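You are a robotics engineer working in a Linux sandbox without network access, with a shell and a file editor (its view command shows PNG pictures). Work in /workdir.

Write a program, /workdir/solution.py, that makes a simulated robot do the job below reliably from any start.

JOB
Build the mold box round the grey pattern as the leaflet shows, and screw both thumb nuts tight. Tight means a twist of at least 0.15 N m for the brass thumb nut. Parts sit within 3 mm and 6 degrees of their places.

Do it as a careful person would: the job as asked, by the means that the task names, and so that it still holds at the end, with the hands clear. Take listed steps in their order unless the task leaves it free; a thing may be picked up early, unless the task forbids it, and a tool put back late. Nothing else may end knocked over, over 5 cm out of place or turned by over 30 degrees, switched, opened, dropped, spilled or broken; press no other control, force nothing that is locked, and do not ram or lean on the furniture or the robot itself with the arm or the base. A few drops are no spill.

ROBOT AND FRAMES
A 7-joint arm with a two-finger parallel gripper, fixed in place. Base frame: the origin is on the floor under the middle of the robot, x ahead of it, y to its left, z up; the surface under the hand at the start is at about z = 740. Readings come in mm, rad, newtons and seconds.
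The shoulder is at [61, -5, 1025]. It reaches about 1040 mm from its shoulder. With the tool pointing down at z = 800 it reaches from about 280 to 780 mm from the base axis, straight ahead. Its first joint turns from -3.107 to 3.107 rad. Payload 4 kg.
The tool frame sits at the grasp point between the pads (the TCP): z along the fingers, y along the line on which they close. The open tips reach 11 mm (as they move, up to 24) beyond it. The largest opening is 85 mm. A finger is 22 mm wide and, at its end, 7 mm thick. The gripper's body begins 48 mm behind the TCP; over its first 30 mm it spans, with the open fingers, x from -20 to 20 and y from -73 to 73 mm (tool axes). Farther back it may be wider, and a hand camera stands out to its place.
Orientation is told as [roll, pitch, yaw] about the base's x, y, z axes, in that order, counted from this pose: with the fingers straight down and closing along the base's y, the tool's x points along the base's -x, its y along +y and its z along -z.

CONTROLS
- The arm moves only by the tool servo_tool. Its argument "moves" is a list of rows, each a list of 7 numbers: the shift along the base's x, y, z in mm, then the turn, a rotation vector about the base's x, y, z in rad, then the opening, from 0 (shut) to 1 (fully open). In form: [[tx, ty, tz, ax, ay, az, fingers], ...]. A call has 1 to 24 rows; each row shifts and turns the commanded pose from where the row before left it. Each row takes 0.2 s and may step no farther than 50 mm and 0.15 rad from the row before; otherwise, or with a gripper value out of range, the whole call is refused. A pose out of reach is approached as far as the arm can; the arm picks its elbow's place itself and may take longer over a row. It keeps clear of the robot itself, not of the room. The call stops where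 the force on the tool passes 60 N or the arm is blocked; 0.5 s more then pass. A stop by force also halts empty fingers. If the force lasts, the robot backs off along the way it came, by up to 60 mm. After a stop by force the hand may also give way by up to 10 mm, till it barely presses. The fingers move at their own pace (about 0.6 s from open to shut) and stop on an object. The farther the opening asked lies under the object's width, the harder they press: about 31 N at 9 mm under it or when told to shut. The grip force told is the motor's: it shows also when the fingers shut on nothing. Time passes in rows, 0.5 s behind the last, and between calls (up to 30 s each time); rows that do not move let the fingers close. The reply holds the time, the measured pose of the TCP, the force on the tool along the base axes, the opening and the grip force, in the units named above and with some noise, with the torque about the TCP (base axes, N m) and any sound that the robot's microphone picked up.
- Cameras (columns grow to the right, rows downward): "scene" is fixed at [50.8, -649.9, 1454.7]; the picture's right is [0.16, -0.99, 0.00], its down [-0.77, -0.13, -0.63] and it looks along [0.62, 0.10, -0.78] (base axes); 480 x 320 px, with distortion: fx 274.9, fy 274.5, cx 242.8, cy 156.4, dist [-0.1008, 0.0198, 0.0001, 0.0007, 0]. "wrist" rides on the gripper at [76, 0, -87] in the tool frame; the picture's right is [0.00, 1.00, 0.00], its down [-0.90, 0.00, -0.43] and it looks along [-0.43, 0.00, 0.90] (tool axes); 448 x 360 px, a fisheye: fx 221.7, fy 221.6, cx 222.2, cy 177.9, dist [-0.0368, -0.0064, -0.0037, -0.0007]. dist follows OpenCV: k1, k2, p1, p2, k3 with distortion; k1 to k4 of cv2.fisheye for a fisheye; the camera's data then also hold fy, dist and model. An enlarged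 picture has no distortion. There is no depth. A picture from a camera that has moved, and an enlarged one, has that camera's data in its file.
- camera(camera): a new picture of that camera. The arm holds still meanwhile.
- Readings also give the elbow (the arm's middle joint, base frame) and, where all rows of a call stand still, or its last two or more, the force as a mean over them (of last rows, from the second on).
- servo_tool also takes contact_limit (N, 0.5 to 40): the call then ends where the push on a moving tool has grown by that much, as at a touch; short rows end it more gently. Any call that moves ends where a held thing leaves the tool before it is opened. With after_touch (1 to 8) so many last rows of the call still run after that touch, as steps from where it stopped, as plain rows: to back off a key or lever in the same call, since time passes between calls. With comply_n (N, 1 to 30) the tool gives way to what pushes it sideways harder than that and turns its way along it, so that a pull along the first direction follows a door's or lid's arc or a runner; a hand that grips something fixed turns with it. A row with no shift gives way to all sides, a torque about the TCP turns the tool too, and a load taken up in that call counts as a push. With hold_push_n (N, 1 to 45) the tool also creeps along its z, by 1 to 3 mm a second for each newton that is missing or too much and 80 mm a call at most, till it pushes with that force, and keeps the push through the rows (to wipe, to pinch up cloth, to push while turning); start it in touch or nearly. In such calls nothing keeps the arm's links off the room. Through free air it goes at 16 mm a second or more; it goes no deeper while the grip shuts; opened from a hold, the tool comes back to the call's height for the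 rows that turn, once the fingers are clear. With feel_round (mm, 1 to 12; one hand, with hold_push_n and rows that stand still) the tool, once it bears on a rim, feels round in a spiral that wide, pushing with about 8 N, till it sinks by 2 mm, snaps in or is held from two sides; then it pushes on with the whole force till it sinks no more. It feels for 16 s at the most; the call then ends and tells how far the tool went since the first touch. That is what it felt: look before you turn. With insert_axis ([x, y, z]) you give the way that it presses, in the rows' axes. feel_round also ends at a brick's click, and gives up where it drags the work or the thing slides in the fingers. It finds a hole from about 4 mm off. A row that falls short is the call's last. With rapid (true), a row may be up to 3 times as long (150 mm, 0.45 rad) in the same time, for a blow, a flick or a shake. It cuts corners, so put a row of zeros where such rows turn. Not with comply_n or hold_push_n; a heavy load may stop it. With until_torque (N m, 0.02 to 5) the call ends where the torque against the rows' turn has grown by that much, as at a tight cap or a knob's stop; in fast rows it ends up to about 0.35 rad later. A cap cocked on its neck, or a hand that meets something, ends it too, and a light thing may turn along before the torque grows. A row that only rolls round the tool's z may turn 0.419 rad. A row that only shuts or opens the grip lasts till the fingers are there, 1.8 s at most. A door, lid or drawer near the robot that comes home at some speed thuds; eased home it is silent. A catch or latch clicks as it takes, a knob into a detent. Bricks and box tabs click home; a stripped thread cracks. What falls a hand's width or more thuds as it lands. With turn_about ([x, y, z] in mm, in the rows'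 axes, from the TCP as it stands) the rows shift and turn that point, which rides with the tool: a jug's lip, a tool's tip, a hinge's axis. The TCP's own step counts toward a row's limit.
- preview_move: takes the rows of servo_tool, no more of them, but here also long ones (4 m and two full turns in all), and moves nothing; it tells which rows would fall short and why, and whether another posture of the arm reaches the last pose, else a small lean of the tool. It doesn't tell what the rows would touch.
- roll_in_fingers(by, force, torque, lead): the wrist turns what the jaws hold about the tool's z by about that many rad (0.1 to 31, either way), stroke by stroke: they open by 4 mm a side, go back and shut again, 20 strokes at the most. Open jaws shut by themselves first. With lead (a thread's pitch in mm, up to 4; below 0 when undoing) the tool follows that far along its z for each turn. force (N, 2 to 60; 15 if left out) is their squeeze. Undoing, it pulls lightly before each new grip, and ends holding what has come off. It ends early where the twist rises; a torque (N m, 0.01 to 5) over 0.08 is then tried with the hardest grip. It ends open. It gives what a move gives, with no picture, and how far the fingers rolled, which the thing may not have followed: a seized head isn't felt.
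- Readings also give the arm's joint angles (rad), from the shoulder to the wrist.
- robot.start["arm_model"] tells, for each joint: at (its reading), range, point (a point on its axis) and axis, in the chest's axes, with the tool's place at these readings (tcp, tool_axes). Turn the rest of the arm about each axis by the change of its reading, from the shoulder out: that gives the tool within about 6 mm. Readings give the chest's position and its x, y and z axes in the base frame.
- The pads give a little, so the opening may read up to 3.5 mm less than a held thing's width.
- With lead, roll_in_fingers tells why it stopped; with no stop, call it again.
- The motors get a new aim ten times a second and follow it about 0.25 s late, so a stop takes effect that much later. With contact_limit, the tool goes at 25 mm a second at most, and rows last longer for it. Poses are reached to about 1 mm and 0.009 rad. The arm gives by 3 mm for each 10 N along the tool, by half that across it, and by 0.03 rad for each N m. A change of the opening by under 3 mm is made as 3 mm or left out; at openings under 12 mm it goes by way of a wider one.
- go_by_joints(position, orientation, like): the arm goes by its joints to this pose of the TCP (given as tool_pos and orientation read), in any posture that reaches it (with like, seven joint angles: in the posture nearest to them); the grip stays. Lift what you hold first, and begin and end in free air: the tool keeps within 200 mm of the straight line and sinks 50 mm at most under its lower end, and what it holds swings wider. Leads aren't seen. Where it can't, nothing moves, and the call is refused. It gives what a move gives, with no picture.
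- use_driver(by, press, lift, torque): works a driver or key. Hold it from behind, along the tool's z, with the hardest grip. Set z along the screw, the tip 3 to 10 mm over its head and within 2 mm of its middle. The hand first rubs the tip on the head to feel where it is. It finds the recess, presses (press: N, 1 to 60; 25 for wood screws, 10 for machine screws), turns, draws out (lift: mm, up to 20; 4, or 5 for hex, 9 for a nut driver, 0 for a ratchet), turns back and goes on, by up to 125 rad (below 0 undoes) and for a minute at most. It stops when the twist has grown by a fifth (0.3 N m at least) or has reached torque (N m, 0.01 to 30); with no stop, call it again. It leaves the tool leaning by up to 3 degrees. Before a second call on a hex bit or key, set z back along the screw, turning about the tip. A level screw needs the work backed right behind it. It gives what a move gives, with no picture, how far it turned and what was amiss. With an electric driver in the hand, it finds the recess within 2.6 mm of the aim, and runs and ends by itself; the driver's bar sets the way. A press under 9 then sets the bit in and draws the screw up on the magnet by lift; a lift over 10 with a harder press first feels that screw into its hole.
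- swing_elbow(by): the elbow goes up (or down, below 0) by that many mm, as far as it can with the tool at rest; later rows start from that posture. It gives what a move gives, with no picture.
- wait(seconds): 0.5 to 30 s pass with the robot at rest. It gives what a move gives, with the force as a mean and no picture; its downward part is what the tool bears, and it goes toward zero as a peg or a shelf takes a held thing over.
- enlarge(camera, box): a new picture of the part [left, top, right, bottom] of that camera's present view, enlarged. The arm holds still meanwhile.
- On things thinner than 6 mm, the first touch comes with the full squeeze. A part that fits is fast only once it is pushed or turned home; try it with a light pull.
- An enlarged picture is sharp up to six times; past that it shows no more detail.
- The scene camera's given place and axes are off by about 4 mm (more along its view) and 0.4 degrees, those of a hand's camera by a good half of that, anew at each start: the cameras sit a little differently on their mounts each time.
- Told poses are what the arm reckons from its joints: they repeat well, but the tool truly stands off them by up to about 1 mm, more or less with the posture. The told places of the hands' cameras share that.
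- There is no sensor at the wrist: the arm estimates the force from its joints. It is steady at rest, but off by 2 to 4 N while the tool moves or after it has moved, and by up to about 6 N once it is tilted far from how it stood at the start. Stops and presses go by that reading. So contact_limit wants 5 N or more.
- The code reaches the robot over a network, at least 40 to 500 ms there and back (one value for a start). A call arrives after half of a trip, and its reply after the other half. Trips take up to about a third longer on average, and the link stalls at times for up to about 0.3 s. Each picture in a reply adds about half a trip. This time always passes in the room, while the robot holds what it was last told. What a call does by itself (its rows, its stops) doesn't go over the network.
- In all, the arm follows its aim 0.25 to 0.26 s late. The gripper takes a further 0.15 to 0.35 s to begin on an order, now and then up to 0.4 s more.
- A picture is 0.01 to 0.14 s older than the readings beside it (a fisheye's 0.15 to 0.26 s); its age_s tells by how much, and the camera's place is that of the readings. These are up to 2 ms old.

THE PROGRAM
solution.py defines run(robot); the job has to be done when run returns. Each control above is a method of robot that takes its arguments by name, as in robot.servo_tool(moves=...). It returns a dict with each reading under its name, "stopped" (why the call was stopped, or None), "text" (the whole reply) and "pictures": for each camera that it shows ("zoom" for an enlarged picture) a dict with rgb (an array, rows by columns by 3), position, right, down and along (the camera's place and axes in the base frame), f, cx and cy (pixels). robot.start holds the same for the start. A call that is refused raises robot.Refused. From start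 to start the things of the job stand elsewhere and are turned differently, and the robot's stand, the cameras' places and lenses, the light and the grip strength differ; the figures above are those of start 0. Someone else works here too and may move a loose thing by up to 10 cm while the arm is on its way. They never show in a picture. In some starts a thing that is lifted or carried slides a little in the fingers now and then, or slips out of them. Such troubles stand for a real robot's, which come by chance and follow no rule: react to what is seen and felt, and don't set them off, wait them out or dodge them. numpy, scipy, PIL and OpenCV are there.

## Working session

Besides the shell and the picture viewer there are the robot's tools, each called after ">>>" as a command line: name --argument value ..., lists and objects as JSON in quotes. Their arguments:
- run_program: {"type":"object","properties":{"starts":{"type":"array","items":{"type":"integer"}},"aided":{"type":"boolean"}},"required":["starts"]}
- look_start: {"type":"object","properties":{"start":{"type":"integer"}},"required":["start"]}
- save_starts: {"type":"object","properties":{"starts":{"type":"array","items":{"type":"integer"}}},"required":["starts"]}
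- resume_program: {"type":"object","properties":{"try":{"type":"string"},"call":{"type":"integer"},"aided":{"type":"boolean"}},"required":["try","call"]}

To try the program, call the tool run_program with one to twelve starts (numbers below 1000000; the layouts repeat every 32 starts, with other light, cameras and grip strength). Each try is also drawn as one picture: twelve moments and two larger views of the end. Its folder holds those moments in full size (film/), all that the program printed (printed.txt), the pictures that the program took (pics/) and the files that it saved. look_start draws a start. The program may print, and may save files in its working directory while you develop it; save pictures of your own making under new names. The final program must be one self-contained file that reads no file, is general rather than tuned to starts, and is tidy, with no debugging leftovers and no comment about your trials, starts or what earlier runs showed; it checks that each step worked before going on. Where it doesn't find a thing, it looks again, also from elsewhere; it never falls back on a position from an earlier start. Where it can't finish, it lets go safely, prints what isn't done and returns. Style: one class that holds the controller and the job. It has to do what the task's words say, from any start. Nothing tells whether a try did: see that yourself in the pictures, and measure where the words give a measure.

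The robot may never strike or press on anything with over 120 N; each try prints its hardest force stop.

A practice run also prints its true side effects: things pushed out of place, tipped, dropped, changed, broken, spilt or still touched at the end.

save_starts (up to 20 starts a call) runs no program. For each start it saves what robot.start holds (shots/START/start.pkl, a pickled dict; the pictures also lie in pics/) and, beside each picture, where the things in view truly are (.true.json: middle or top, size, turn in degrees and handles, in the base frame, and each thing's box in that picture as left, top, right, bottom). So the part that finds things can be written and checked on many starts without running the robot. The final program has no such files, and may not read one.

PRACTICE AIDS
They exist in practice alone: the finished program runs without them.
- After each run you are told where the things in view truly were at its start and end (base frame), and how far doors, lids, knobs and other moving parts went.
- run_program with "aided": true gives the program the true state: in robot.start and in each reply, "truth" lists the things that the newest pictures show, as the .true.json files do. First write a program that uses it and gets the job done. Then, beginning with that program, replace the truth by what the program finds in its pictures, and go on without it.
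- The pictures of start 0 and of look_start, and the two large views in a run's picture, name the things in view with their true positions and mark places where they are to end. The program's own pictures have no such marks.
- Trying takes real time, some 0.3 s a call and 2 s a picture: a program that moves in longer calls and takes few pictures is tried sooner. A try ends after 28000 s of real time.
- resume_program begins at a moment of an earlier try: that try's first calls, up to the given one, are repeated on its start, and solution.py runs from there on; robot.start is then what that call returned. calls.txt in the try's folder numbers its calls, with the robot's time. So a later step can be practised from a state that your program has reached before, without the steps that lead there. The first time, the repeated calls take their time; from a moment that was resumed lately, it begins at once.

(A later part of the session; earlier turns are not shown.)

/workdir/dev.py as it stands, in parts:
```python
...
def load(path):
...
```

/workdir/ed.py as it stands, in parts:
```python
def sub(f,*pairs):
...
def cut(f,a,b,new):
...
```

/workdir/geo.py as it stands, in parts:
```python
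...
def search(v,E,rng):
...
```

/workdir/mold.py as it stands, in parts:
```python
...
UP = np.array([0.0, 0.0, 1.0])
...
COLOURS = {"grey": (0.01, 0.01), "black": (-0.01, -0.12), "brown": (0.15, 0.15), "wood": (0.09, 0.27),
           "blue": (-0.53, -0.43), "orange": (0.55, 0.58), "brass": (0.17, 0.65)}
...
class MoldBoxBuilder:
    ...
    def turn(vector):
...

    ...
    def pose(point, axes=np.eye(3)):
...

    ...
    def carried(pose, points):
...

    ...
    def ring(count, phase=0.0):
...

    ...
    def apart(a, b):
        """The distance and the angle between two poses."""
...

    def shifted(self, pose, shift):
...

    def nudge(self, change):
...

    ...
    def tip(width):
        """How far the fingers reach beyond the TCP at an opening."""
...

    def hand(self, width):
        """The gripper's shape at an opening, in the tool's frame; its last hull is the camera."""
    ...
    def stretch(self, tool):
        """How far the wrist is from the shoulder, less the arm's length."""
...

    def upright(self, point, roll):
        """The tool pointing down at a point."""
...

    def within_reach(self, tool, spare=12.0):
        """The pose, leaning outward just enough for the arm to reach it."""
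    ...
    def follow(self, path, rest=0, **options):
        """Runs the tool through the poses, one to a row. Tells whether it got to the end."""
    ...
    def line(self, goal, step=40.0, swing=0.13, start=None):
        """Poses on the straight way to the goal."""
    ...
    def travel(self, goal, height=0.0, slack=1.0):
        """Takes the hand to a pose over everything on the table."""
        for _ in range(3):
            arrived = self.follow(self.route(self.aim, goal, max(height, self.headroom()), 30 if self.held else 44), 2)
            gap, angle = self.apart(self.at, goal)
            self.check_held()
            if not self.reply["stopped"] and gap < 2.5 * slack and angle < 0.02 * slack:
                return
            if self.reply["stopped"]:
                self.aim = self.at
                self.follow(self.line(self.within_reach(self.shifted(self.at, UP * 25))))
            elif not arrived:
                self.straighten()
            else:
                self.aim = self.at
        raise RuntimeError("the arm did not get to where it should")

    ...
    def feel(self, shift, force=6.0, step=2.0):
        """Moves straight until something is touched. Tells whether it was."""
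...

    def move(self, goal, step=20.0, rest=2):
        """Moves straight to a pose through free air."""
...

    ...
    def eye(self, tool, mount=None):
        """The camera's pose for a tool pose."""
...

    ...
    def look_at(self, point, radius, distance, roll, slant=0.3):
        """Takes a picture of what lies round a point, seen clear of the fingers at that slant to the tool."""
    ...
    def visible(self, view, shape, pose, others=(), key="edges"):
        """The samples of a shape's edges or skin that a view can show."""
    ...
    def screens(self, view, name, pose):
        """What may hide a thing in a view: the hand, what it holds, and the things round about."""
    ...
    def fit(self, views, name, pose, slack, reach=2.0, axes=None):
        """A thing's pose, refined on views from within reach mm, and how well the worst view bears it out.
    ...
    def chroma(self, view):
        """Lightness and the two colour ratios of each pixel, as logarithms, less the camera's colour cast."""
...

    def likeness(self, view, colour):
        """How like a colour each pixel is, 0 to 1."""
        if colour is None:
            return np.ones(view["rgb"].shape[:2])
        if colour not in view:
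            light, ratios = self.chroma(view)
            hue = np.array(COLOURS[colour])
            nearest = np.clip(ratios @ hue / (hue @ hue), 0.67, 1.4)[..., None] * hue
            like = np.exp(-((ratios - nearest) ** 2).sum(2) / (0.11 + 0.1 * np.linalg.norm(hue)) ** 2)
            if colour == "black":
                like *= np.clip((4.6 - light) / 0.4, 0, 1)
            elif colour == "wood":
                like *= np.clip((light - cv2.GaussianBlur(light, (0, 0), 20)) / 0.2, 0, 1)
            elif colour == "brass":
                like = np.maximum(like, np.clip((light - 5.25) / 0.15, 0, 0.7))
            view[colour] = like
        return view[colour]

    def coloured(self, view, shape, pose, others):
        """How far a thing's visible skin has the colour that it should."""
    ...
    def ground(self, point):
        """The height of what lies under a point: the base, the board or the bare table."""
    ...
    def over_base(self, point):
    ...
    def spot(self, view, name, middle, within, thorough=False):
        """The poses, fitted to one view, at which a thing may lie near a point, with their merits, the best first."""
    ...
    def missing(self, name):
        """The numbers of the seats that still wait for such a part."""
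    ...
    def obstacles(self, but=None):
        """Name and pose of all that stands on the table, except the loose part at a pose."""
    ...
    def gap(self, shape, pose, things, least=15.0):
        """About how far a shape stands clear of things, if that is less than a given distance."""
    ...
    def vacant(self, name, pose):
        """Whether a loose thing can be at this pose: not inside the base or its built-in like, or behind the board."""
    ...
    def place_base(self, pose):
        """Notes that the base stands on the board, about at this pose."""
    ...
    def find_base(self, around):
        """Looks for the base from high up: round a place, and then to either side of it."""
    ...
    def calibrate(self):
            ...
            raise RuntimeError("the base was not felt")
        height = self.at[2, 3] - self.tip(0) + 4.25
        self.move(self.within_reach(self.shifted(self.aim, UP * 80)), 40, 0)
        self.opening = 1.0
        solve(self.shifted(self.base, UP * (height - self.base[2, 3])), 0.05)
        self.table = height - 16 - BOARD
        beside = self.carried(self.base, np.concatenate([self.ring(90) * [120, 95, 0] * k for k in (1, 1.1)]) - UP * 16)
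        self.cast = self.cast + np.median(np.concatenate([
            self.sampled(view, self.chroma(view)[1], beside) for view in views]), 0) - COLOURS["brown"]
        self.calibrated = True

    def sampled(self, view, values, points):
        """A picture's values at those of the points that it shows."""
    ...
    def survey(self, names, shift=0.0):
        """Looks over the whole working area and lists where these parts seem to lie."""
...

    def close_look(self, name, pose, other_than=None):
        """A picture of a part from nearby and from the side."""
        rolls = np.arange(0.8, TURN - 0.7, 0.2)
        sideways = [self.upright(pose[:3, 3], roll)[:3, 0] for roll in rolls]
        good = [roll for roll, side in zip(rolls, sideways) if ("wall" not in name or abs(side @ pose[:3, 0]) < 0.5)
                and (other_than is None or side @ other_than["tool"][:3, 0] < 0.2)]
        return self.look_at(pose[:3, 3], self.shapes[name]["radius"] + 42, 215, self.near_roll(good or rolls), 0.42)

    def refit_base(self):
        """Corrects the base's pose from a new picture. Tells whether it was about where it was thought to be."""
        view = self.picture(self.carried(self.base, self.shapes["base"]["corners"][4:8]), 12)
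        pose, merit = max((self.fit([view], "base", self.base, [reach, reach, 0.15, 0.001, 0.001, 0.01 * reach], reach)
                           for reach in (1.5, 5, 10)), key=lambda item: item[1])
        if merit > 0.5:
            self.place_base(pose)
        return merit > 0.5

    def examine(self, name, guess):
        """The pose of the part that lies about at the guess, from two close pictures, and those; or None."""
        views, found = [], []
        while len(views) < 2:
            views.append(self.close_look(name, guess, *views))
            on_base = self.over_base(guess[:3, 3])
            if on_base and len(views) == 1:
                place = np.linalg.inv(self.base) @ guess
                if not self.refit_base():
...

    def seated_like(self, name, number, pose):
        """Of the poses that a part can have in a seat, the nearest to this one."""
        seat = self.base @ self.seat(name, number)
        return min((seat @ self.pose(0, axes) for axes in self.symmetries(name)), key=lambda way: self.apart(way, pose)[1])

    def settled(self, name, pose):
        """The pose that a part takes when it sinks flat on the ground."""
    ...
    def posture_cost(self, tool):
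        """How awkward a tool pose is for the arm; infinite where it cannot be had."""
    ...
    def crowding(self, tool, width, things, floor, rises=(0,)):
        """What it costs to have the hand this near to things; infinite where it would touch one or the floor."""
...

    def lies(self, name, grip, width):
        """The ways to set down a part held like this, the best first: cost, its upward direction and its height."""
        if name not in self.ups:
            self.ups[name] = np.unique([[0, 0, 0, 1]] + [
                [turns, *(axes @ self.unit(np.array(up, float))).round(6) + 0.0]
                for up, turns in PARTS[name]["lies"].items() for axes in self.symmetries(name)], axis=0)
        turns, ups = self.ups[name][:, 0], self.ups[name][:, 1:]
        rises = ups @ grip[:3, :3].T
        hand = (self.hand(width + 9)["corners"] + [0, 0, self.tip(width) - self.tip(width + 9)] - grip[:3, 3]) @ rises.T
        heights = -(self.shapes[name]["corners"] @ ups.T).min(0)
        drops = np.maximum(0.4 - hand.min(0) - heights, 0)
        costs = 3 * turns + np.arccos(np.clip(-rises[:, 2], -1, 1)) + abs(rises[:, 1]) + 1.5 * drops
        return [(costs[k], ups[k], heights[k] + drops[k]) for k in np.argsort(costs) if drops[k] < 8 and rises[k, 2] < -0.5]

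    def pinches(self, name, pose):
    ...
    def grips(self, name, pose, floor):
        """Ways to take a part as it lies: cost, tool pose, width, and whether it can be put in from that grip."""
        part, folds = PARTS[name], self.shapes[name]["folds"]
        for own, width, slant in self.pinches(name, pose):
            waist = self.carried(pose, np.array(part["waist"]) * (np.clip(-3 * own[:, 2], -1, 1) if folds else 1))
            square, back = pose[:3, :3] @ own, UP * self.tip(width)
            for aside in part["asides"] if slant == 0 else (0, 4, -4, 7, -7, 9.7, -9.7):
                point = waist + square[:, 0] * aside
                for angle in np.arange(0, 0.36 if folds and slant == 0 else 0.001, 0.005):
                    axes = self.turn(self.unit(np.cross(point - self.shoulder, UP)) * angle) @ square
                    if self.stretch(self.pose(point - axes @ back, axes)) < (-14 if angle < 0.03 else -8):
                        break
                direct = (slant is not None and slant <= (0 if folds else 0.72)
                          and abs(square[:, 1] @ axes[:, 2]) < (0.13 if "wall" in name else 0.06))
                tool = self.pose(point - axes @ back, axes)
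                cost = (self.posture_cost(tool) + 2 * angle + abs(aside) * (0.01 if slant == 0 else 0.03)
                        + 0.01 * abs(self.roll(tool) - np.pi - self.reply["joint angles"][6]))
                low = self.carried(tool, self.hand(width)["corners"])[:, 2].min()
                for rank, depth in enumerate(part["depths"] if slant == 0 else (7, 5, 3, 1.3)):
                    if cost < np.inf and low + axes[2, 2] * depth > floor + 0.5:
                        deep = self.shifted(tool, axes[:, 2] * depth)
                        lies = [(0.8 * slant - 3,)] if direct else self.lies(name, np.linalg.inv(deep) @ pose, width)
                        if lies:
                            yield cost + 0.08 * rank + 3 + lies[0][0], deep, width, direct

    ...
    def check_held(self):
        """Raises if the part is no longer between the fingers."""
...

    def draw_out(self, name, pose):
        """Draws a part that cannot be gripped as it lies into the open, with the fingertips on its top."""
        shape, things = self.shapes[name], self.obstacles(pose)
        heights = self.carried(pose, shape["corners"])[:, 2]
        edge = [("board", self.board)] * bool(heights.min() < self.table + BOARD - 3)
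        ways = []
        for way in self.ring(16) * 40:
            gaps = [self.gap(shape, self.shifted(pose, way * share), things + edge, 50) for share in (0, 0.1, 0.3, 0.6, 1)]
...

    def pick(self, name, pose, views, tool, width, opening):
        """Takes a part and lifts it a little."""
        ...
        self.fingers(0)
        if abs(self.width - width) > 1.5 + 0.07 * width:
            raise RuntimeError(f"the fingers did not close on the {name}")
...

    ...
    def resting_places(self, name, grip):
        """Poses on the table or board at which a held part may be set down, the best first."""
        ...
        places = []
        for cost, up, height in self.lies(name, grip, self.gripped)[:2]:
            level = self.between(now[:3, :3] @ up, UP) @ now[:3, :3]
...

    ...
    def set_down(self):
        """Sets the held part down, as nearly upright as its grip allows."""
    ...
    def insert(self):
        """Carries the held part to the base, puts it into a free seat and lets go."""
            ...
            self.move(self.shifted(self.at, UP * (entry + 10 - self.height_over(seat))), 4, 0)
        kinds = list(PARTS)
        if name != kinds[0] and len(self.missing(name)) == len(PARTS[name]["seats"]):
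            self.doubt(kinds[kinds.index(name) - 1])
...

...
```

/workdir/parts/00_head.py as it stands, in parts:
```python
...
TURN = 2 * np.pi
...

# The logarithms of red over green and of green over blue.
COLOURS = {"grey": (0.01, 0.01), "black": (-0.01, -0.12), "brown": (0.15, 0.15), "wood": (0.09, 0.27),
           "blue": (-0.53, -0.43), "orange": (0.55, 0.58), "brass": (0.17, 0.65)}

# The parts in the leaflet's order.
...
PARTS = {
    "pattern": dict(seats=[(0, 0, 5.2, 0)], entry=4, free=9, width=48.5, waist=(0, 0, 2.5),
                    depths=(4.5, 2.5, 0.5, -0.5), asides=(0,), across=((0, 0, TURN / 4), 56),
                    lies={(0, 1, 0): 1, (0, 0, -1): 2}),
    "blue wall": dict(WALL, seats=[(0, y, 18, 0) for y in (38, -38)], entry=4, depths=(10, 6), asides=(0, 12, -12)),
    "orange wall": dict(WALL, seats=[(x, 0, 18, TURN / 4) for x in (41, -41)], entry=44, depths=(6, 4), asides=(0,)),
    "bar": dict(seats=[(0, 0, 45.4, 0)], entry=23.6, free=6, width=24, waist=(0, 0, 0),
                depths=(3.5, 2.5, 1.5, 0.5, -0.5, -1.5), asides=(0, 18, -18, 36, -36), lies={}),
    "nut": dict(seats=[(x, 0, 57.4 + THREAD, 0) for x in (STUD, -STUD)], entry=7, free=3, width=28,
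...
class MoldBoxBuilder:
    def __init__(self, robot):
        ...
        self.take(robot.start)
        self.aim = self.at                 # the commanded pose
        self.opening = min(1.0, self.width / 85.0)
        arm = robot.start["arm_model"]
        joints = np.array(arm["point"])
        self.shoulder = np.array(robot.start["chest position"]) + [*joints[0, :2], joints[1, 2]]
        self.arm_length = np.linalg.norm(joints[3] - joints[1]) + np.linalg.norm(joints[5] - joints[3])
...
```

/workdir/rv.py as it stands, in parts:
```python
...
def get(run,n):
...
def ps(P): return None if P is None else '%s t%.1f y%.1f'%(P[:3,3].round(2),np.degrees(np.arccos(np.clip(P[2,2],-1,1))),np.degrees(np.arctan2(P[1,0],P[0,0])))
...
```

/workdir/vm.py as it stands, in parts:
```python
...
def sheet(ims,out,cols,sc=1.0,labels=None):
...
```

```bash
cd /workdir; sed -n '500,530p' runs/017_start11/log.txt | cut -c1-160 | head -24; ls runs/017_start11/v3*.pkl | tail -1; OMP_NUM_THREADS=1 python - <<'E'
from rv import *
import glob
n=int(sorted(glob.glob('runs/017_start11/v*.pkl'))[-1][-7:-4])
m,v=get('017_start11',n)
print(m.held[0],ps(m.held[1]),m.gripped,ps(m.at))
print(m.lies('nut',m.held[1],m.gripped)[:3])
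print(len(m.resting_places(*m.held)))
print(m.loose)
E
```

```text
 984 2359 rest at None 0.0s
 984 2359 !!! While trying to put in nut 1: there is no room to set the nut down.
 984 2359 recover
 984 2359 rest at None 0.0s
 984 2359 !!! While trying to put in nut 1: there is no room to set the nut down.
 984 2359 recover
 984 2359 rest at None 0.0s
 984 2359 !!! While trying to put in nut 1: there is no room to set the nut down.
 984 2359 recover
 984 2359 rest at None 0.0s
 984 2359 !!! While trying to put in nut 1: there is no room to set the nut down.
 984 2359 recover
 984 2359 rest at None 0.0s
 984 2359 !!! While trying to put in nut 1: there is no room to set the nut down.
 984 2359 recover
 984 2359 rest at None 0.0s
 984 2359 !!! While trying to put in nut 1: there is no room to set the nut down.
 984 2359 recover
 984 2359 rest at None 0.0s
 984 2359 !!! While trying to put in nut 1: there is no room to set the nut down.
 984 2359 recover
 984 2359 rest at None 0.0s
 984 2359 !!! While trying to put in nut 1: there is no room to set the nut down.
 984 2359 recover
runs/017_start11/v323.pkl
nut [ 6.56  0.09 10.87] t152.1 y17.2 30.1 [ 521.3 -450.3  873.6] t152.1 y-134.7
[]
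0
{'pattern': [array([[   0.82,   -0.48,    0.32,  498.8 ],
       [   0.44,    0.88,    0.18, -775.43],
       [  -0.37,   -0.01,    0.93,  764.08],
       [   0.  ,    0.  ,    0.  ,    1.  ]])], 'blue wall': [], 'orange wall': [], 'bar': [], 'nut': [array([[   0.67,    0.31,    0.68,  561.87],
       [   0.36,    0.66,   -0.66, -406.11],
       [  -0.65,    0.69,    0.33,  763.49],
       [   0.  ,    0.  ,    0.  ,    1.  ]]), array([[   0.54,    0.48,    0.69,  610.1 ],
       [   0.55,    0.43,   -0.72, -453.23],
       [  -0.64,    0.77,   -0.03,  762.43],
       [   0.  ,    0.  ,    0.  ,    1.  ]])], 'cone': [array([[   1.  ,    0.  ,   -0.02,  217.31],
       [  -0.  ,    1.  ,   -0.02, -639.43],
       [   0.02,    0.02,    1.  ,  766.15],
       [   0.  ,    0.  ,    0.  ,    1.  ]]), array([[   0.72,    0.29,    0.63,  661.5 ],
       [   0.31,    0.69,   -0.66, -588.24],
       [  -0.62,    0.67,    0.4 ,  761.74],
       [   0.  ,    0.  ,    0.  ,    1.  ]]), array([[   1.  ,   -0.  ,   -0.03,  824.66],
       [  -0.02,    0.68,   -0.73, -276.22],
       [   0.02,    0.73,    0.68,  755.09],
       [   0.  ,    0.  ,    0.  ,    1.  ]]), array([[   0.72,    0.29,    0.63,  692.85],
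       [   0.31,    0.68,   -0.66, -557.49],
       [  -0.62,    0.67,    0.4 ,  763.08],
       [   0.  ,    0.  ,    0.  ,    1.  ]]), array([[   0.75,    0.26,    0.61,  487.7 ],
       [   0.28,    0.72,   -0.64, -784.47],
       [  -0.6 ,    0.65,    0.47,  753.65],
       [   0.  ,    0.  ,    0.  ,    1.  ]])]}
```

```bash
cd /workdir; python - <<'E'
import glob,re,collections
D=collections.defaultdict(list)
for f in glob.glob('runs/01[47]*/log.txt'):
    for l in open(f):
        m=re.search(r'examine ([a-z ]+) \[\d+, \d+\] (onbase)?.* (\d\.\d\d) ERR',l)
        if m: D[m[1],bool(m[2])].append(float(m[3]))
for k in sorted(D): v=sorted(D[k]); print(k,len(v),v[:7],v[len(v)//2])
D=collections.defaultdict(list)
for f in glob.glob('runs/01[47]*/log.txt'):
    for l in open(f):
        m=re.search(r' (grip|base) \d+ .* (\d\.\d\d) ERR',l)
        if m: D[m[1]].append(float(m[2]))
for k in sorted(D): v=sorted(D[k]); print(k,len(v),v[:12],v[len(v)//2])
E
cat t19.py | head -40; cat dev.py | head -40
```

```text
('bar', False) 61 [0.62, 0.63, 0.69, 0.7, 0.72, 0.72, 0.72] 0.76
('bar', True) 23 [0.47, 0.47, 0.48, 0.48, 0.49, 0.49, 0.5] 0.57
('blue wall', False) 30 [0.69, 0.7, 0.71, 0.71, 0.72, 0.73, 0.73] 0.75
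('blue wall', True) 42 [0.54, 0.68, 0.69, 0.72, 0.73, 0.73, 0.73] 0.77
('cone', False) 13 [0.57, 0.66, 0.7, 0.75, 0.77, 0.77, 0.8] 0.8
('cone', True) 12 [0.85, 0.86, 0.87, 0.89, 0.91, 0.91, 0.92] 0.92
('nut', False) 36 [0.43, 0.46, 0.46, 0.49, 0.64, 0.66, 0.73] 0.81
('nut', True) 56 [0.54, 0.67, 0.68, 0.69, 0.7, 0.7, 0.71] 0.82
('orange wall', False) 31 [0.43, 0.46, 0.5, 0.5, 0.52, 0.53, 0.53] 0.72
('orange wall', True) 40 [0.45, 0.46, 0.47, 0.48, 0.49, 0.5, 0.55] 0.69
('pattern', False) 17 [0.55, 0.6, 0.6, 0.68, 0.72, 0.75, 0.75] 0.75
('pattern', True) 15 [0.66, 0.7, 0.71, 0.74, 0.74, 0.75, 0.75] 0.76
base 512 [0.49, 0.5, 0.5, 0.5, 0.5, 0.51, 0.51, 0.52, 0.52, 0.54, 0.56, 0.56] 0.79
grip 358 [0.47, 0.48, 0.48, 0.49, 0.49, 0.5, 0.51, 0.51, 0.51, 0.51, 0.52, 0.52] 0.78
# replay examines on the base offline
from rv import *
import re
for run in sorted(glob.glob('runs/014*')):
    out=[]
    for l in open(run+'/log.txt'):
        g=re.search(r'examine ([a-z ]+) \[(\d+), (\d+)\] onbase \[([^\]]*)\] t([\d.]+) y([-\d.]+)',l)
        if not g: continue
        n=g[1]; m,v2=get(run,int(g[3])); m,vb=get(run,int(g[2])+1); m,v1=get(run,int(g[2]))
        m.balky=set(); vs=[v1,v2]; it=iter(vs); m.close_look=lambda *a:next(it); m.picture=lambda *a:vb
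        p=np.array(g[4].split(),float)
        k=min(range(len(PARTS[n]['seats'])),key=lambda k:np.linalg.norm(m.seat(n,k)[:3,3]-p))
        guess=m.base@m.pose(m.seat(n,k)[:3,3]*[1,1,0]+UP*(p[2] if n=='nut' else m.seat(n,k)[2,3]),m.turn(UP*np.radians(float(g[6]))))
        r=m.examine(n,guess)
        if not r: out.append(n+' NONE'); continue
        off=np.linalg.inv(m.base@m.seat(n,k))@r[0]
        out.append('%s %s t%.1f (was %.1f)%s'%(n[:4],off[:3,3].round(1),np.degrees(np.arccos(min(1,off[2,2]))),p[2]-m.seat(n,k)[2,3],'' if m.seated(n,k,r[0]) else ' UNSEATED'))
    print(run,*out,sep='\n  ')
import pickle,glob,time,sys,types
from mold import *
from vm import sheet
np.set_printoptions(precision=2,suppress=True,linewidth=200)
def load(path):
    D=pickle.load(open(path,'rb')); m=MoldBoxBuilder(types.SimpleNamespace(start=D['start'])); return m,D['views'],D['truth']
SETS=sorted(glob.glob('runs/01[01]_start*/views.pkl'),key=lambda p:int(p.split('start')[1].split('/')[0]))
def draw(m,v,items,sc=1,crop=None):
    im=cv2.resize(v['rgb'],None,fx=sc,fy=sc,interpolation=cv2.INTER_CUBIC)
    for name,pose,*o in items:
        sh=m.shapes[name] if isinstance(name,str) else name
        E=m.visible(v,sh,pose,o[0] if o else ())
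        for q in m.project(v,m.carried(pose,E[:,0])):
            if abs(q).max()<3000: cv2.circle(im,tuple(int(round(((k+.5)*sc-.5)*16)) for k in q),16,(0,255,0),-1,cv2.LINE_AA,4)
    return im
def truth(m,T,n):
    o=[]
    for t in T:
        if all(w in t['name'] for w in n.split()):
            p=np.array(t['centre'])
            if n=='base': p[2]=765
            if n=='board': p[2]=749
            o.append((m.pose(p,m.turn(UP*np.radians(t['yaw']))),t['tilt']))
    return o
def ready(p):
    m,V,T=load(p); m.mount=pickle.load(open('cal.pkl','rb'))[p]
    for v in V:
        if v['name']!='fish': v['eye']=m.eye(v['tool'])
    B=truth(m,T,'base')[0][0]; v=[v for v in V if v['name']=='base'][0]
    r=m.chroma(v)[1].reshape(-1,2); r=r[(r.sum(1)>.12)]; m.cast=np.median(r,0)-.15
    b=[w for w,_ in truth(m,T,'blue wall')]; o=b[0][:3,1]*np.sign(b[0][:3,1]@B[:3,3]); l=np.cross(UP,o)
    c=(b[0][:3,3]+b[1][:3,3])/2-l*190-o*2.5; c[2]=749
    m.board=m.pose(c,b[0][:3,:3])
    return m,V,T
_ready=ready
def ready(p):
    m,V,T=_ready(p)
    for v in V: v['held']=None
    m.base=truth(m,T,'base')[0][0]
    return m,V,T
```

```bash
cd /workdir; cat > t21.py <<'E'
# split merit into edge and colour for weak examines
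from rv import *
import re
rows=[]
for run in sorted(glob.glob('runs/01[47]*')):
    for l in open(run+'/log.txt'):
        g=re.search(r'examine ([a-z ]+) \[(\d+), (\d+)\] (onbase )?\[([^\]]*)\] t([\d.]+) y([-\d.]+) ([\d.]+)',l)
        if g and float(g[8])<0.56 and g[1]!='nut' and float(g[6])<3: rows.append((run,g))
seen=Counter()
for run,g in rows:
    n=g[1]; seen[run,n,g[4]]+=1
    if seen[run,n,g[4]]>1: continue
    o=[]
    for k in (2,3):
        m,v=get(run,int(g[k])); v={a:v[a] for a in v if a not in COLOURS}
        P=m.pose(np.array(g[5].split(),float),m.turn(UP*np.radians(float(g[7]))))
        if g[4]: P=m.base@P
        Q,mer=m.fit([v],n,P,[.7,.7,.7,.01,.01,.01]); sc=m.screens(v,n,Q)
        skin=m.carried(Q,m.visible(v,m.shapes[n],Q,sc,'skin')[:,0]); l,r=m.chroma(v)
        o.append('v%s %.2f col %.2f %s'%(g[k],mer,m.coloured(v,m.shapes[n],Q,sc),np.median(m.sampled(v,r,skin),0)))
    print(run[5:],n,g[4] or '',*o)
E
OMP_NUM_THREADS=1 python t21.py; grep -E " base [0-9]+ .* 0\.(4.|5[0-4]) ERR" runs/01[47]*/log.txt | cut -c1-120
```

```text
014_start2 orange wall  v41 0.55 col 0.43 [0.72 0.51] v42 0.77 col 0.75 [0.71 0.63]
017_start10 orange wall  v44 0.53 col 0.44 [0.69 0.52] v45 0.77 col 0.85 [0.74 0.72]
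017_start10 orange wall onbase  v51 0.83 col 0.71 [0.69 0.69] v53 0.49 col 0.34 [0.63 0.39]
017_start11 orange wall  v44 0.75 col 0.78 [0.7 0.8] v45 0.50 col 0.41 [0.7  0.49]
017_start11 bar onbase  v123 0.56 col 0.58 [ 0.01 -0.07] v125 0.47 col 0.41 [ 0.   -0.05]
017_start12 orange wall onbase  v51 0.57 col 0.40 [0.62 0.43] v53 0.80 col 0.61 [0.62 0.61]
017_start12 orange wall  v54 0.76 col 0.80 [0.69 0.68] v55 0.55 col 0.50 [0.68 0.52]
017_start13 orange wall  v44 0.80 col 0.78 [0.75 0.72] v45 0.52 col 0.39 [0.72 0.48]
017_start14 orange wall  v54 0.47 col 0.32 [0.71 0.46] v55 0.82 col 0.81 [0.75 0.72]
017_start14 orange wall onbase  v61 0.94 col 0.67 [0.75 0.68] v63 0.47 col 0.26 [0.69 0.41]
017_start3 pattern  v11 0.52 col 0.56 [-0.04 -0.05] v12 0.72 col 0.63 [-0.03 -0.05]
017_start5 orange wall  v57 0.54 col 0.39 [0.72 0.51] v58 0.85 col 0.78 [0.75 0.69]
017_start5 orange wall onbase  v64 0.90 col 0.64 [0.66 0.67] v66 0.47 col 0.29 [0.7  0.44]
017_start6 orange wall  v44 0.44 col 0.30 [0.7  0.45] v45 0.83 col 0.82 [0.74 0.71]
017_start6 orange wall onbase  v51 0.87 col 0.65 [0.66 0.66] v53 0.48 col 0.31 [0.66 0.4 ]
017_start9 orange wall  v54 0.50 col 0.36 [0.71 0.49] v55 0.80 col 0.80 [0.76 0.71]
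runs/017_start11/log.txt: 379  828 base 120 [ 465.75 -507.54] 44.76 0.50 ERR [-0.53 -0.02  0.33] y-0.2 tilt 0
runs/017_start11/log.txt: 382  833 base 122 [ 465.81 -507.34] 44.80 0.51 ERR [-0.26  0.66  0.28] y-0.2 tilt 0
runs/017_start11/log.txt: 542 1228 base 180 [ 465.92 -508.14] 44.68 0.50 ERR [0.08 0.14 0.33] y-0.3 tilt 0
runs/017_start11/log.txt: 545 1233 base 182 [ 465.98 -507.66] 44.74 0.51 ERR [-0.19  0.3   0.31] y-0.3 tilt 0
runs/017_start11/log.txt: 644 1486 base 214 [ 465.81 -507.52] 44.93 0.50 ERR [-0.51 -0.08  0.33] y-0.1 tilt 0
runs/017_start11/log.txt: 647 1491 base 216 [ 465.98 -507.21] 44.96 0.52 ERR [-0.48  0.65  0.28] y-0.0 tilt 0
runs/017_start11/log.txt: 742 1749 base 246 [ 466.05 -507.75] 44.80 0.49 ERR [-0.19 -0.17  0.34] y-0.2 tilt 0
runs/017_start11/log.txt: 745 1754 base 248 [ 466.18 -507.41] 44.85 0.52 ERR [-0.51  0.38  0.31] y-0.2 tilt 0
runs/017_start11/log.txt: 842 2018 base 278 [ 466.14 -508.24] 44.75 0.50 ERR [0.27 0.06 0.33] y-0.2 tilt 0
runs/017_start11/log.txt: 848 2029 base 282 [ 466.47 -507.95] 44.81 0.54 ERR [0.37 0.29 0.33] y-0.2 tilt 0
```

```bash
cd /workdir; cat > t22.py <<'E'
# gather skin colours
from rv import *
import re
D={}
for run in sorted(glob.glob('runs/01[47]*')):
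    cnt=Counter()
    for l in open(run+'/log.txt'):
        g=re.search(r'examine ([a-z ]+) \[(\d+), (\d+)\] (onbase )?\[([^\]]*)\] t([\d.]+) y([-\d.]+) ([\d.]+) ERR \[ *(\S+)',l)
        if not g or float(g[6])>3 or abs(float(g[9]))>5: continue
        n=g[1]; cnt[n,g[4]]+=1
        if cnt[n,g[4]]>3: continue
        for k in (2,3):
            m,v=get(run,int(g[k])); v={a:v[a] for a in v if a not in COLOURS}
            P=m.pose(np.array(g[5].split(),float),m.turn(UP*np.radians(float(g[7]))))
            if g[4]: P=m.base@P
            Q,mer=m.fit([v],n,P,[.7,.7,.7,.01,.01,.01]); sc=m.screens(v,n,Q)
            skin=m.carried(Q,m.visible(v,m.shapes[n],Q,sc,'skin')[:,0]); l,r=m.chroma(v)
            D.setdefault(n,[]).append((run,int(g[k]),Q,np.c_[m.sampled(v,r,skin),m.sampled(v,l,skin),m.sampled(v,l,skin)-np.median(l)]))
            if not g[4]: D.setdefault('bg',[]).append((run,int(g[k]),Q,np.c_[r[::25,::25].reshape(-1,2),l[::25,::25].ravel(),l[::25,::25].ravel()-np.median(l)]))
pickle.dump(D,open('cols.pkl','wb'))
E
OMP_NUM_THREADS=1 python t22.py; python - <<'E'
import pickle,numpy as np,cv2
from vm import sheet
from mold import COLOURS
D=pickle.load(open('cols.pkl','rb')); ims=[];L=[]
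for n in D:
    X=np.concatenate([d[3] for d in D[n]])
    H=np.histogram2d(X[:,1],X[:,0],300,[[-1,1.4],[-1.2,1.2]])[0][::-1]
    im=cv2.cvtColor((255-np.clip(np.log1p(H)*70,0,255)).astype(np.uint8),cv2.COLOR_GRAY2RGB)
    for k in np.arange(-1,1.4,.5):
        y=int(300-(k+1)*125); x=int((k+1.2)*125); c=(255,0,0) if k==0 else (150,220,150)
        cv2.line(im,(0,y),(300,y),c); cv2.line(im,(x,0),(x,300),c)
    ims.append(im);L.append(n); print(n,np.percentile(X[:,2],[2,10,50,90,98]).round(2),np.percentile(X[:,3],[2,10,50,90,98]).round(2))
sheet(ims,'/tmp/a.png',4,1,L)
E
```

```text
pattern [3.47 3.76 4.66 5.12 5.28] [-1.35 -1.01 -0.13  0.37  0.52]
blue wall [3.49 3.69 4.15 4.99 5.2 ] [-1.07 -0.89 -0.43  0.37  0.59]
bg [3.38 3.92 4.64 5.09 5.42] [-1.25 -0.73  0.    0.35  0.71]
orange wall [3.19 3.57 4.25 4.88 5.19] [-1.25 -0.93 -0.32  0.31  0.53]
bar [3.04 3.34 3.93 4.57 4.8 ] [-1.62 -1.39 -0.81 -0.17  0.07]
nut [3.75 4.02 4.84 5.46 5.52] [-0.89 -0.61  0.28  0.74  0.91]
cone [4.44 4.71 5.35 5.5  5.54] [-0.11  0.2   0.77  1.05  1.13]
```

View /tmp/a.png

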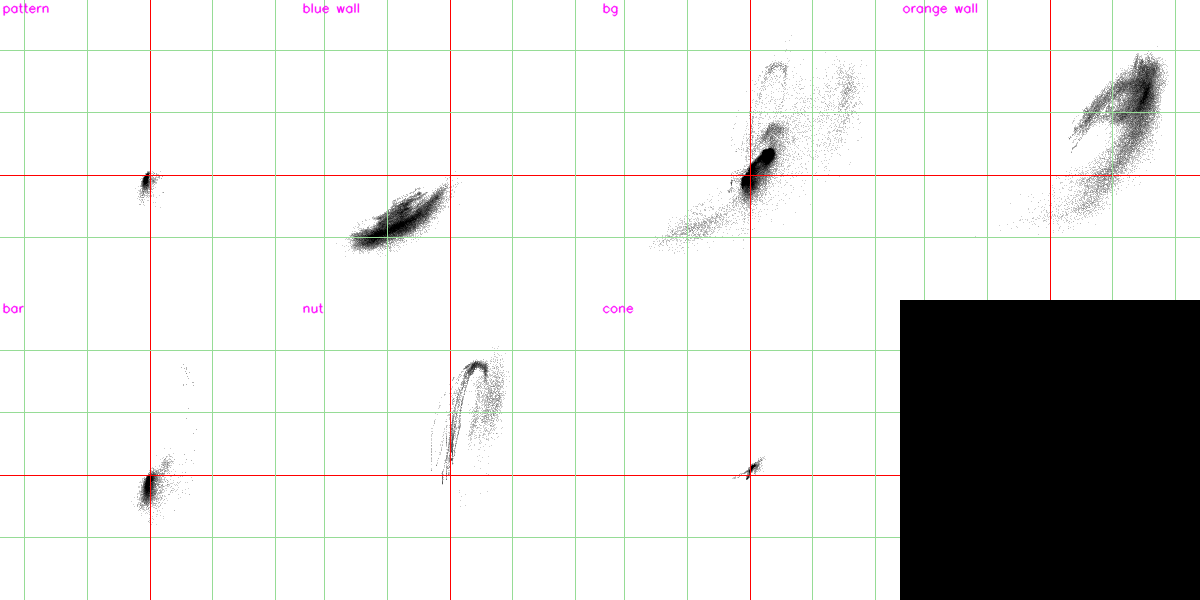

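```bash
cd /workdir; rm -rf parts_v3; cp -r parts parts_v3; cp mold.py mold_old.py; cat > e1.py <<'E'
from ed import *
sub('00_head.py','''# The logarithms of red over green and of green over blue.
COLOURS = {"grey": (0.01, 0.01), "black": (-0.01, -0.12), "brown": (0.15, 0.15), "wood": (0.09, 0.27),
           "blue": (-0.53, -0.43), "orange": (0.55, 0.58), "brass": (0.17, 0.65)}
''','''# Each colour's spread, and its shades in light and shadow: the logarithms of red over green and of green over blue.
COLOURS = {
    "grey": (0.11, [(-0.02, -0.03), (0.01, 0.03)]),
    "black": (0.12, [(0, -0.07), (-0.02, -0.17)]),
    "brown": (0.13, [(0.15, 0.15), (0.1, 0.1), (0.21, 0.21)]),
    "wood": (0.13, [(0.06, 0.2), (0.1, 0.29), (0.17, 0.37)]),
    "blue": (0.16, [(-0.72, -0.52), (-0.56, -0.44), (-0.41, -0.36), (-0.26, -0.27)]),
    "orange": (0.17, [(0.4, 0.54), (0.55, 0.7), (0.58, 0.5), (0.77, 0.82), (0.76, 0.62), (0.71, 0.42), (0.62, 0.22),
                      (0.48, 0.02)]),
    "brass": (0.16, [(0.04, 0.48), (0.09, 0.68), (0.2, 0.85), (0.35, 0.75), (0.28, 0.6)]),
}
''',
"depths=(3.5, 2.5, 1.5, 0.5, -0.5, -1.5), asides=(0, 18, -18, 36, -36), lies={}),","depths=(3.5, 2.5, 1.5, 0.5), asides=(0, 18, -18, 36, -36), lies={}),")
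cut('20_see.py','''            hue = np.array(COLOURS[colour])''','''            view[colour] = like''','''            spread, shades = COLOURS[colour]
            like = np.exp(-np.min([((ratios - shade) ** 2).sum(2) for shade in shades], 0) / spread ** 2)
            if colour == "black":
                like *= np.clip((4.7 - light) / 0.4, 0, 1)
            elif colour == "wood":
                like *= np.clip((light - cv2.GaussianBlur(light, (0, 0), 20)) / 0.2, 0, 1)
            elif colour == "brass":
                glare = np.clip((light - min(np.median(light) + 0.15, 5.2)) / 0.2, 0, 0.7)
                like = np.maximum(like, glare * np.clip((0.15 + 0.1 * ratios[..., 1] - ratios[..., 0]) / 0.1, 0, 1))
''')
sub('30_find.py','- COLOURS["brown"]','- COLOURS["brown"][1][0]')
cut('30_find.py','    def close_look(','    def refit_base(','''    def close_look(self, name, pose, taken):
        """A picture of a part from nearby and from the side, and from another side than those already taken."""
        def cost(roll):
            side = self.upright(pose[:3, 3], roll)[:3, 0]
            return (abs(roll - np.pi - self.reply["joint angles"][6]) + 99 * ("wall" in name and abs(side @ pose[:3, 0]) > 0.5)
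                    + 20 * sum(max(0, side @ view["tool"][:3, 0] - 0.2) ** 0.5 for view in taken))

        roll = min(np.arange(0.8, TURN - 0.7, 0.2), key=cost)
        return self.look_at(pose[:3, 3], self.shapes[name]["radius"] + 42, 215, roll, 0.42)

''')
sub('30_find.py','''        if merit > 0.5:
            self.place_base(pose)
        return merit > 0.5''','''        if merit > 0.45:
            self.place_base(pose)
        return merit > 0.45''')
cut('30_find.py','    def examine(','    def seated_like(','''    def readings(self, name, guess, views, earlier):
        """The poses about a guess that suit the views, with their merits, the best first."""
        on_base = self.over_base(guess[:3, 3])
        foot = self.pose(UP * self.shapes[name]["corners"][:, 2].min())
        seeds = [guess @ foot @ self.nudge([0, 0, z, roll, pitch, 0]) @ np.linalg.inv(foot) for z, roll, pitch in (
            (0, 0, 0), (4, 0, 0), (-4, 0, 0), (2, 0, 0.04), (2, 0, -0.04),
            (0, 0.1, 0), (0, -0.1, 0), (0, 0.28, 0), (0, -0.28, 0))]
        seats = [self.seated_like(name, number, guess) for number in self.missing(name) if on_base]
        seeds += [seat for seat in seats if self.apart(seat, guess)[0] < 15] + [pose for pose, _ in earlier[:4]]
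        slack = [2, 2, 2, 0.06, 0.06, 0.03] if on_base else self.slack(name)
        found = [self.fit(views, name, seed, slack) for seed in seeds]
        if not on_base or max(merit for _, merit in found) < 0.5:
            found += [self.fit(views, name, seed, self.slack(name), 3)
                      for seed, _ in self.spot(views[-1], name, guess[:3, 3], 27, True)[:4]]
        return sorted((item for item in found if self.vacant(name, item[0])), key=lambda item: -item[1])

    def examine(self, name, guess):
        """The pose of the part that lies about at the guess, from two close pictures, and those; or None."""
        taken, views, found = [], [], []
        while len(views) < 2:
            if len(taken) - len(views) > (self.over_base(guess[:3, 3]) or len(views)):
                return None
            taken.append(self.close_look(name, guess, taken))
            if self.over_base(guess[:3, 3]) and not views:
                place = np.linalg.inv(self.base) @ guess
                if not self.refit_base():
                    self.find_base(self.base[:3, 3])
                    return self.examine(name, self.base @ place) if self.refit_base() else None
                guess = self.base @ place
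            better = self.readings(name, guess, views + taken[-1:], found)
            if better and better[0][1] > (0.33, 0.45)[len(views)]:
                views, found, guess = views + taken[-1:], better, better[0][0]
            elif views and found[0][1] < 0.45:
                views = taken[-1:]
        if self.over_base(guess[:3, 3]):
            base, merit = self.fit(views, "base", self.base, [2, 2, 2, 0.001, 0.001, 0.02])
            if merit > 0.45:
                self.place_base(base)
                guess = self.shifted(guess, UP * (self.base - base)[2, 3])
            return guess, views
        resting, merit = self.fit(views, name, self.settled(name, guess), [2, 2, 2, 0.002, 0.002, 0.05], axes=np.eye(3))
        flat = self.settled(name, resting)
        if merit > found[0][1] - 0.05 and abs((flat - resting)[2, 3]) < 2.5:
            return flat, views
        return (guess, views) if self.borne(name, guess) else None

    def borne(self, name, pose):
        """Whether a part at this pose rests on something, as a real one must."""
        lowest = self.carried(pose, self.shapes[name]["corners"])[:, 2].min()
        things = self.obstacles(pose) + [("board", self.board)]
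        return abs(lowest - self.table) < 4 or (lowest > self.table and self.gap(self.shapes[name], pose, things) < 4)

''')
sub('40_grip.py','def lies(self, name, grip, width):','def lies(self, name, grip, width, drop=8):',
"        return [(costs[k], ups[k], heights[k] + drops[k]) for k in np.argsort(costs) if drops[k] < 8 and rises[k, 2] < -0.5]",
"        return [(costs[k], ups[k], heights[k] + drops[k]) for k in np.argsort(costs)\n                if drops[k] < drop and rises[k, 2] < -0.5]",
"self.lies(name, grip, self.gripped)[:2]","self.lies(name, grip, self.gripped, 30)[:2]",
'''                for rank, depth in enumerate(part["depths"] if slant == 0 else (7, 5, 3, 1.3)):
                    if cost < np.inf and low + axes[2, 2] * depth > floor + 0.5:''',
'''                skew = abs(square[:, 2] @ axes[:, 1]) * width / 2
                for rank, depth in enumerate(part["depths"] if slant == 0 else (7, 5, 3, 1.3)):
                    if cost < np.inf and low + axes[2, 2] * depth > floor + 0.5 and depth > skew - 1.5:''',
"        if abs(self.width - width) > 1.5 + 0.07 * width:","        if not -1.5 - 0.07 * width < self.width - width < 1.5:")
cut('40_grip.py','    def draw_out(','    def pick(','''    def strokes(self, name, pose, way):
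        """Tool poses from which a part can be shifted that way: cost, pose, opening, and whether it presses on top."""
        shape = self.shapes[name]
        corners = self.carried(pose, shape["corners"])
        level = max(self.ground(pose[:3, 3]) + 1.5, corners[:, 2].max() - 8)
        for roll in np.arange(1.4, 5, 0.4):
            yield 12, self.within_reach(self.upright(pose[:3, 3] + UP * (self.tip(0) + 2), roll)), 0, True
        if shape["folds"] == 2 and abs(way @ pose[:3, 0]) > 0.1:
            return
        opening = 45 * (shape["folds"] == 2)
        for side, behind in product((way, -way), np.arange(14, 45, 3) - ((corners - pose[:3, 3]) @ way).min()):
            tips = np.r_[(pose[:3, 3] - way * behind)[:2], level]
            tool = self.pose(tips + UP * self.tip(opening), np.c_[side, np.cross(side, UP), -UP])
            for _ in range(4):
                tool = self.within_reach(self.pose(tips - tool[:3, 2] * self.tip(opening), np.c_[side, np.cross(side, UP), -UP]))
                tips[2] += level - self.carried(tool, self.hand(opening)["corners"])[:, 2].min()
            if self.gap(self.hand(opening), tool, [(name, pose)]) > 4:
                yield behind / 10, tool, opening, False

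    def draw_out(self, name, pose):
        """Shifts a part that cannot be gripped as it lies into the open and into reach, with the fingertips."""
        shape, things = self.shapes[name], self.obstacles(pose)
        edge = [("board", self.board)] * bool(self.ground(pose[:3, 3]) == self.table)
        ways = []
        for way in self.ring(16, np.arctan2(pose[1, 0], pose[0, 0])):
            gaps = [self.gap(shape, self.shifted(pose, way * far), things + edge, 26) for far in (0, 4, 12, 24, 36)]
            far_out = max(0, self.stretch(self.upright(pose[:3, 3] + way * 36 + UP * 24, np.pi)) + 15)
            ways.append((4 * (gaps[0] - min(gaps)) - gaps[-1] + 2 * far_out + 10 * abs(way @ pose[:3, 0]), way))
        best = (np.inf,)
        for cost, way in sorted(ways, key=lambda item: item[0]):
            for extra, tool, opening, on_top in self.strokes(name, pose, way) if cost < best[0] else ():
                steps = [self.shifted(tool, way * far) for far in (0, 20, 40)]
                if cost + extra < best[0]:
                    extra += 10 * max(self.crowding(step, opening, things + edge, self.table) + self.posture_cost(step)
                                      for step in steps)
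                    best = min(best, (cost + extra, way, tool, opening, on_top), key=lambda item: item[0])
        if best[0] == np.inf:
            self.loose[name].append(self.loose[name].pop(0))
            raise RuntimeError(f"there is no room to grip the {name}")
        _, way, tool, opening, on_top = best
        height = np.ptp(self.carried(pose, shape["corners"])[:, 2]) + 6
        self.opening = opening / 85
        self.astray.add(name)
        self.travel(self.shifted(tool, UP * height))
        if self.feel(-UP * (height + 6 * on_top), step=1.5) != on_top:
            raise RuntimeError(f"the fingers did not get hold of the {name}")
        if on_top:
            self.follow(self.line(self.shifted(self.aim, way * 36), 3), hold_push_n=6)
        else:
            self.feel(way * 41, 12, 4)
        self.loose[name][0] = self.shifted(pose, way * 36)
        self.aim = self.at
        self.move(self.shifted(self.aim, UP * 2 - way * 3), 4, 0)
        self.move(self.shifted(self.aim, UP * 25), 8, 0)

''')
sub('45_insert.py','''                self.check_held()
                self.loose[name].insert(0, self.base @ seat)
                break''','''                self.check_held()
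                break''',
'''        kinds = list(PARTS)
''','''        self.aim = self.at
        self.set_down()
        self.loose[name].insert(0, self.base @ seat)
        kinds = list(PARTS)
''')
E
PYTHONPATH=. python e1.py && sh build.sh && cat > t23.py <<'E'
# replay first survey
import sys,importlib,rv
from rv import *
mod=importlib.import_module(sys.argv[1]); rv.MoldBoxBuilder=mod.MoldBoxBuilder
import re
for run in sys.argv[2:]:
    l=[l for l in open(run+'/log.txt') if ' examine ' in l][0]; k=int(re.search(r'(\d+)(, \d+\]| \[)',l[10:])[1])
    ids=range(k-6,k); V=[]
    for i in ids[::-1]:
        m,v=get(run,i); V.insert(0,{a:v[a] for a in v if a not in COLOURS})
    T=list({(t['name'],tuple(t['centre'])):t for v in V for t in v['truth']}.values())
    it=iter(V); m.look_at=lambda *a:next(it); M={}
    d0=m.distinct
    def d(n,f):
        r=d0(n,f); M[n]=[(p,[q for P,q in f if P is p][0]) for p in r]; return r
    m.distinct=d; m.survey(PARTS); o=[]
    for n in list(PARTS)+['holder']:
        c=[np.array(t['centre']) for t in T if all(w in t['name'] for w in (n if n!='holder' else 'cone').split())]
        o.append(n[:3]+' '+' '.join(('%.2f' if min([np.linalg.norm((p[:3,3]-x)[:2]) for x in c]+[99])<12 else '(%.2f)')%q for p,q in M[n][:4 if n!='holder' else 1]))
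    print(run[9:],*o,sep=' | ')
E
nproc; for m in mold_old mold; do ls -d runs/01[47]* | OMP_NUM_THREADS=1 xargs -P 4 -n 4 python t23.py $m | sort; echo; done
```

```text
2
start0 | pat 0.79 (0.41) | blu 0.76 0.75 | ora 0.74 0.68 | bar 0.80 | nut 0.91 0.83 (0.42) (0.39) | con 0.93 (0.51) (0.45) (0.43) | hol (0.66)
start1 | pat 0.95 (0.44) (0.42) | blu 0.74 0.39 | ora 0.79 0.73 | bar 0.78 (0.45) (0.41) (0.39) | nut 0.89 0.81 (0.40) (0.36) | con 0.91 (0.55) (0.45) (0.40) | hol (0.70)
start10 | pat 0.98 | blu 0.70 0.66 | ora 0.94 0.79 (0.39) | bar 0.78 (0.44) (0.39) (0.35) | nut 0.82 0.80 (0.46) (0.45) | con 0.82 (0.44) (0.42) (0.42) | hol (0.71)
start11 | pat 0.83 (0.35) | blu 0.75 0.72 | ora 0.76 0.69 | bar 0.82 | nut 0.93 0.60 | con 0.83 (0.51) (0.48) (0.47) | hol (0.69)
start12 | pat 0.82 (0.35) | blu 0.66 0.66 | ora 0.72 0.70 | bar 0.67 | nut 0.87 0.85 (0.53) (0.49) | con (0.67) (0.43) (0.42) (0.38) | hol (0.63)
start13 | pat 0.99 (0.36) | blu 0.75 0.75 | ora 0.74 0.68 (0.39) | bar 0.83 (0.41) (0.39) | nut 0.93 0.90 (0.38) (0.36) | con 0.90 (0.51) (0.37) (0.36) | hol (0.68)
start14 | pat 0.86 (0.37) | blu 0.65 0.64 | ora 0.81 0.78 | bar 0.90 (0.53) (0.49) (0.49) | nut 0.95 0.83 (0.55) (0.36) | con 0.95 (0.47) (0.44) (0.39) | hol (0.65)
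start2 | pat 0.86 | blu 0.73 0.57 | ora 0.80 0.66 | bar 0.80 (0.39) (0.36) | nut 0.91 0.85 (0.55) (0.40) | con 0.82 (0.47) (0.38) | hol (0.66)
start3 | pat 0.83 | blu 0.76 0.55 | ora 0.75 0.70 | bar 0.86 (0.37) | nut 0.87 0.83 (0.62) (0.57) | con 0.87 (0.45) (0.43) (0.39) | hol (0.70)
start4 | pat 0.86 (0.36) | blu 0.77 0.70 | ora 0.88 0.83 | bar 0.87 (0.45) (0.45) | nut 0.96 0.96 (0.52) (0.46) | con 0.95 (0.49) (0.48) (0.43) | hol (0.71)
start5 | pat 0.74 (0.39) (0.36) | blu 0.79 0.74 | ora 0.83 0.79 | bar 0.77 (0.38) (0.35) | nut 0.94 0.85 (0.44) | con 0.96 (0.51) (0.44) (0.44) | hol (0.75)
start6 | pat 0.99 | blu 0.74 0.67 | ora 0.73 0.69 | bar 0.86 (0.42) | nut 0.94 0.89 | con 0.90 (0.47) (0.46) (0.44) | hol (0.67)
start7 | pat 0.99 (0.46) (0.35) | blu 0.76 0.75 | ora 0.77 0.65 | bar 0.79 (0.42) (0.39) (0.37) | nut 0.95 0.80 (0.49) (0.38) | con 0.84 (0.56) (0.39) (0.37) | hol (0.74)
start8 | pat 0.92 (0.35) | blu 0.78 0.73 | ora 0.74 0.71 | bar 0.73 (0.37) (0.37) | nut 0.95 0.71 (0.44) (0.36) | con 0.92 (0.46) | hol (0.69)
start9 | pat 0.80 | blu 0.61 0.58 | ora 0.79 0.77 (0.36) | bar 0.74 | nut 0.90 0.86 (0.42) | con 0.92 (0.48) (0.43) | hol (0.64)

start0 | pat 0.80 (0.37) | blu 0.76 0.75 | ora 0.76 0.74 | bar 0.80 | nut 0.91 0.83 (0.58) (0.56) | con 0.93 (0.53) (0.46) (0.43) | hol (0.67)
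start1 | pat 0.95 (0.46) (0.41) (0.37) | blu 0.66 0.39 | ora 0.79 0.73 | bar 0.78 (0.45) (0.39) (0.37) | nut 0.86 0.79 (0.40) (0.39) | con 0.84 (0.55) (0.45) (0.41) | hol (0.70)
start10 | pat 0.98 (0.38) (0.37) | blu 0.70 0.66 | ora 0.94 0.86 | bar 0.79 (0.44) (0.39) | nut 0.79 0.79 (0.47) (0.46) | con 0.82 (0.44) (0.44) (0.42) | hol (0.71)
start11 | pat 0.92 (0.36) (0.35) | blu 0.75 0.73 | ora 0.76 0.75 | bar 0.82 | nut 0.90 0.84 (0.48) (0.37) | con 0.89 (0.51) (0.49) (0.46) | hol (0.66)
start12 | pat 0.82 (0.39) (0.36) | blu 0.66 0.66 | ora 0.70 0.62 | bar 0.67 | nut 0.87 0.85 (0.52) (0.49) | con 0.79 (0.43) (0.42) (0.41) | hol (0.61)
start13 | pat 0.99 (0.39) | blu 0.75 0.75 | ora 0.77 0.76 | bar 0.83 (0.41) (0.39) (0.35) | nut 0.93 0.90 (0.51) (0.46) | con 0.90 (0.51) (0.37) (0.36) | hol (0.64)
start14 | pat 0.86 (0.40) | blu 0.65 0.64 | ora 0.81 0.78 | bar 0.90 (0.52) (0.51) (0.49) | nut 0.95 0.87 (0.58) (0.50) | con 0.95 (0.49) (0.38) (0.38) | hol (0.65)
start2 | pat 0.86 | blu 0.73 0.57 | ora 0.79 0.76 | bar 0.80 (0.39) (0.35) | nut 0.91 0.80 (0.55) (0.45) | con 0.82 (0.47) (0.40) (0.39) | hol (0.65)
start3 | pat 0.83 (0.37) | blu 0.62 0.55 | ora 0.75 (0.48) | bar 0.86 (0.37) (0.37) | nut 0.87 0.83 (0.62) (0.57) | con 0.87 (0.48) (0.45) (0.40) | hol (0.70)
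start4 | pat 0.87 (0.44) | blu 0.77 0.70 | ora 0.88 0.85 | bar 0.87 (0.46) (0.45) | nut 0.96 0.96 (0.52) (0.46) | con 0.90 (0.49) (0.43) (0.43) | hol (0.67)
start5 | pat 0.74 (0.39) (0.39) (0.37) | blu 0.79 0.74 | ora 0.84 0.79 | bar 0.77 (0.39) (0.35) | nut 0.94 0.91 (0.52) (0.51) | con 0.96 (0.51) (0.46) (0.39) | hol (0.73)
start6 | pat 0.99 | blu 0.73 0.67 | ora 0.73 0.69 | bar 0.86 (0.40) (0.37) | nut 0.94 0.93 (0.52) (0.44) | con 0.89 (0.50) (0.47) (0.47) | hol (0.63)
start7 | pat 0.99 (0.46) (0.44) (0.42) | blu 0.76 0.75 | ora 0.85 0.76 | bar 0.79 (0.42) (0.39) (0.39) | nut 0.92 0.83 (0.50) (0.41) | con 0.84 (0.56) (0.50) (0.40) | hol (0.69)
start8 | pat 0.92 (0.39) (0.38) (0.37) | blu 0.77 0.71 | ora 0.77 0.71 | bar 0.73 (0.37) (0.36) (0.35) | nut 0.95 0.63 (0.60) (0.54) | con 0.92 (0.48) (0.40) (0.37) | hol (0.66)
start9 | pat 0.80 | blu 0.61 0.58 | ora 0.79 0.77 | bar 0.74 | nut 0.95 0.90 (0.53) (0.49) | con 0.92 (0.49) (0.43) (0.42) | hol (0.59)
```

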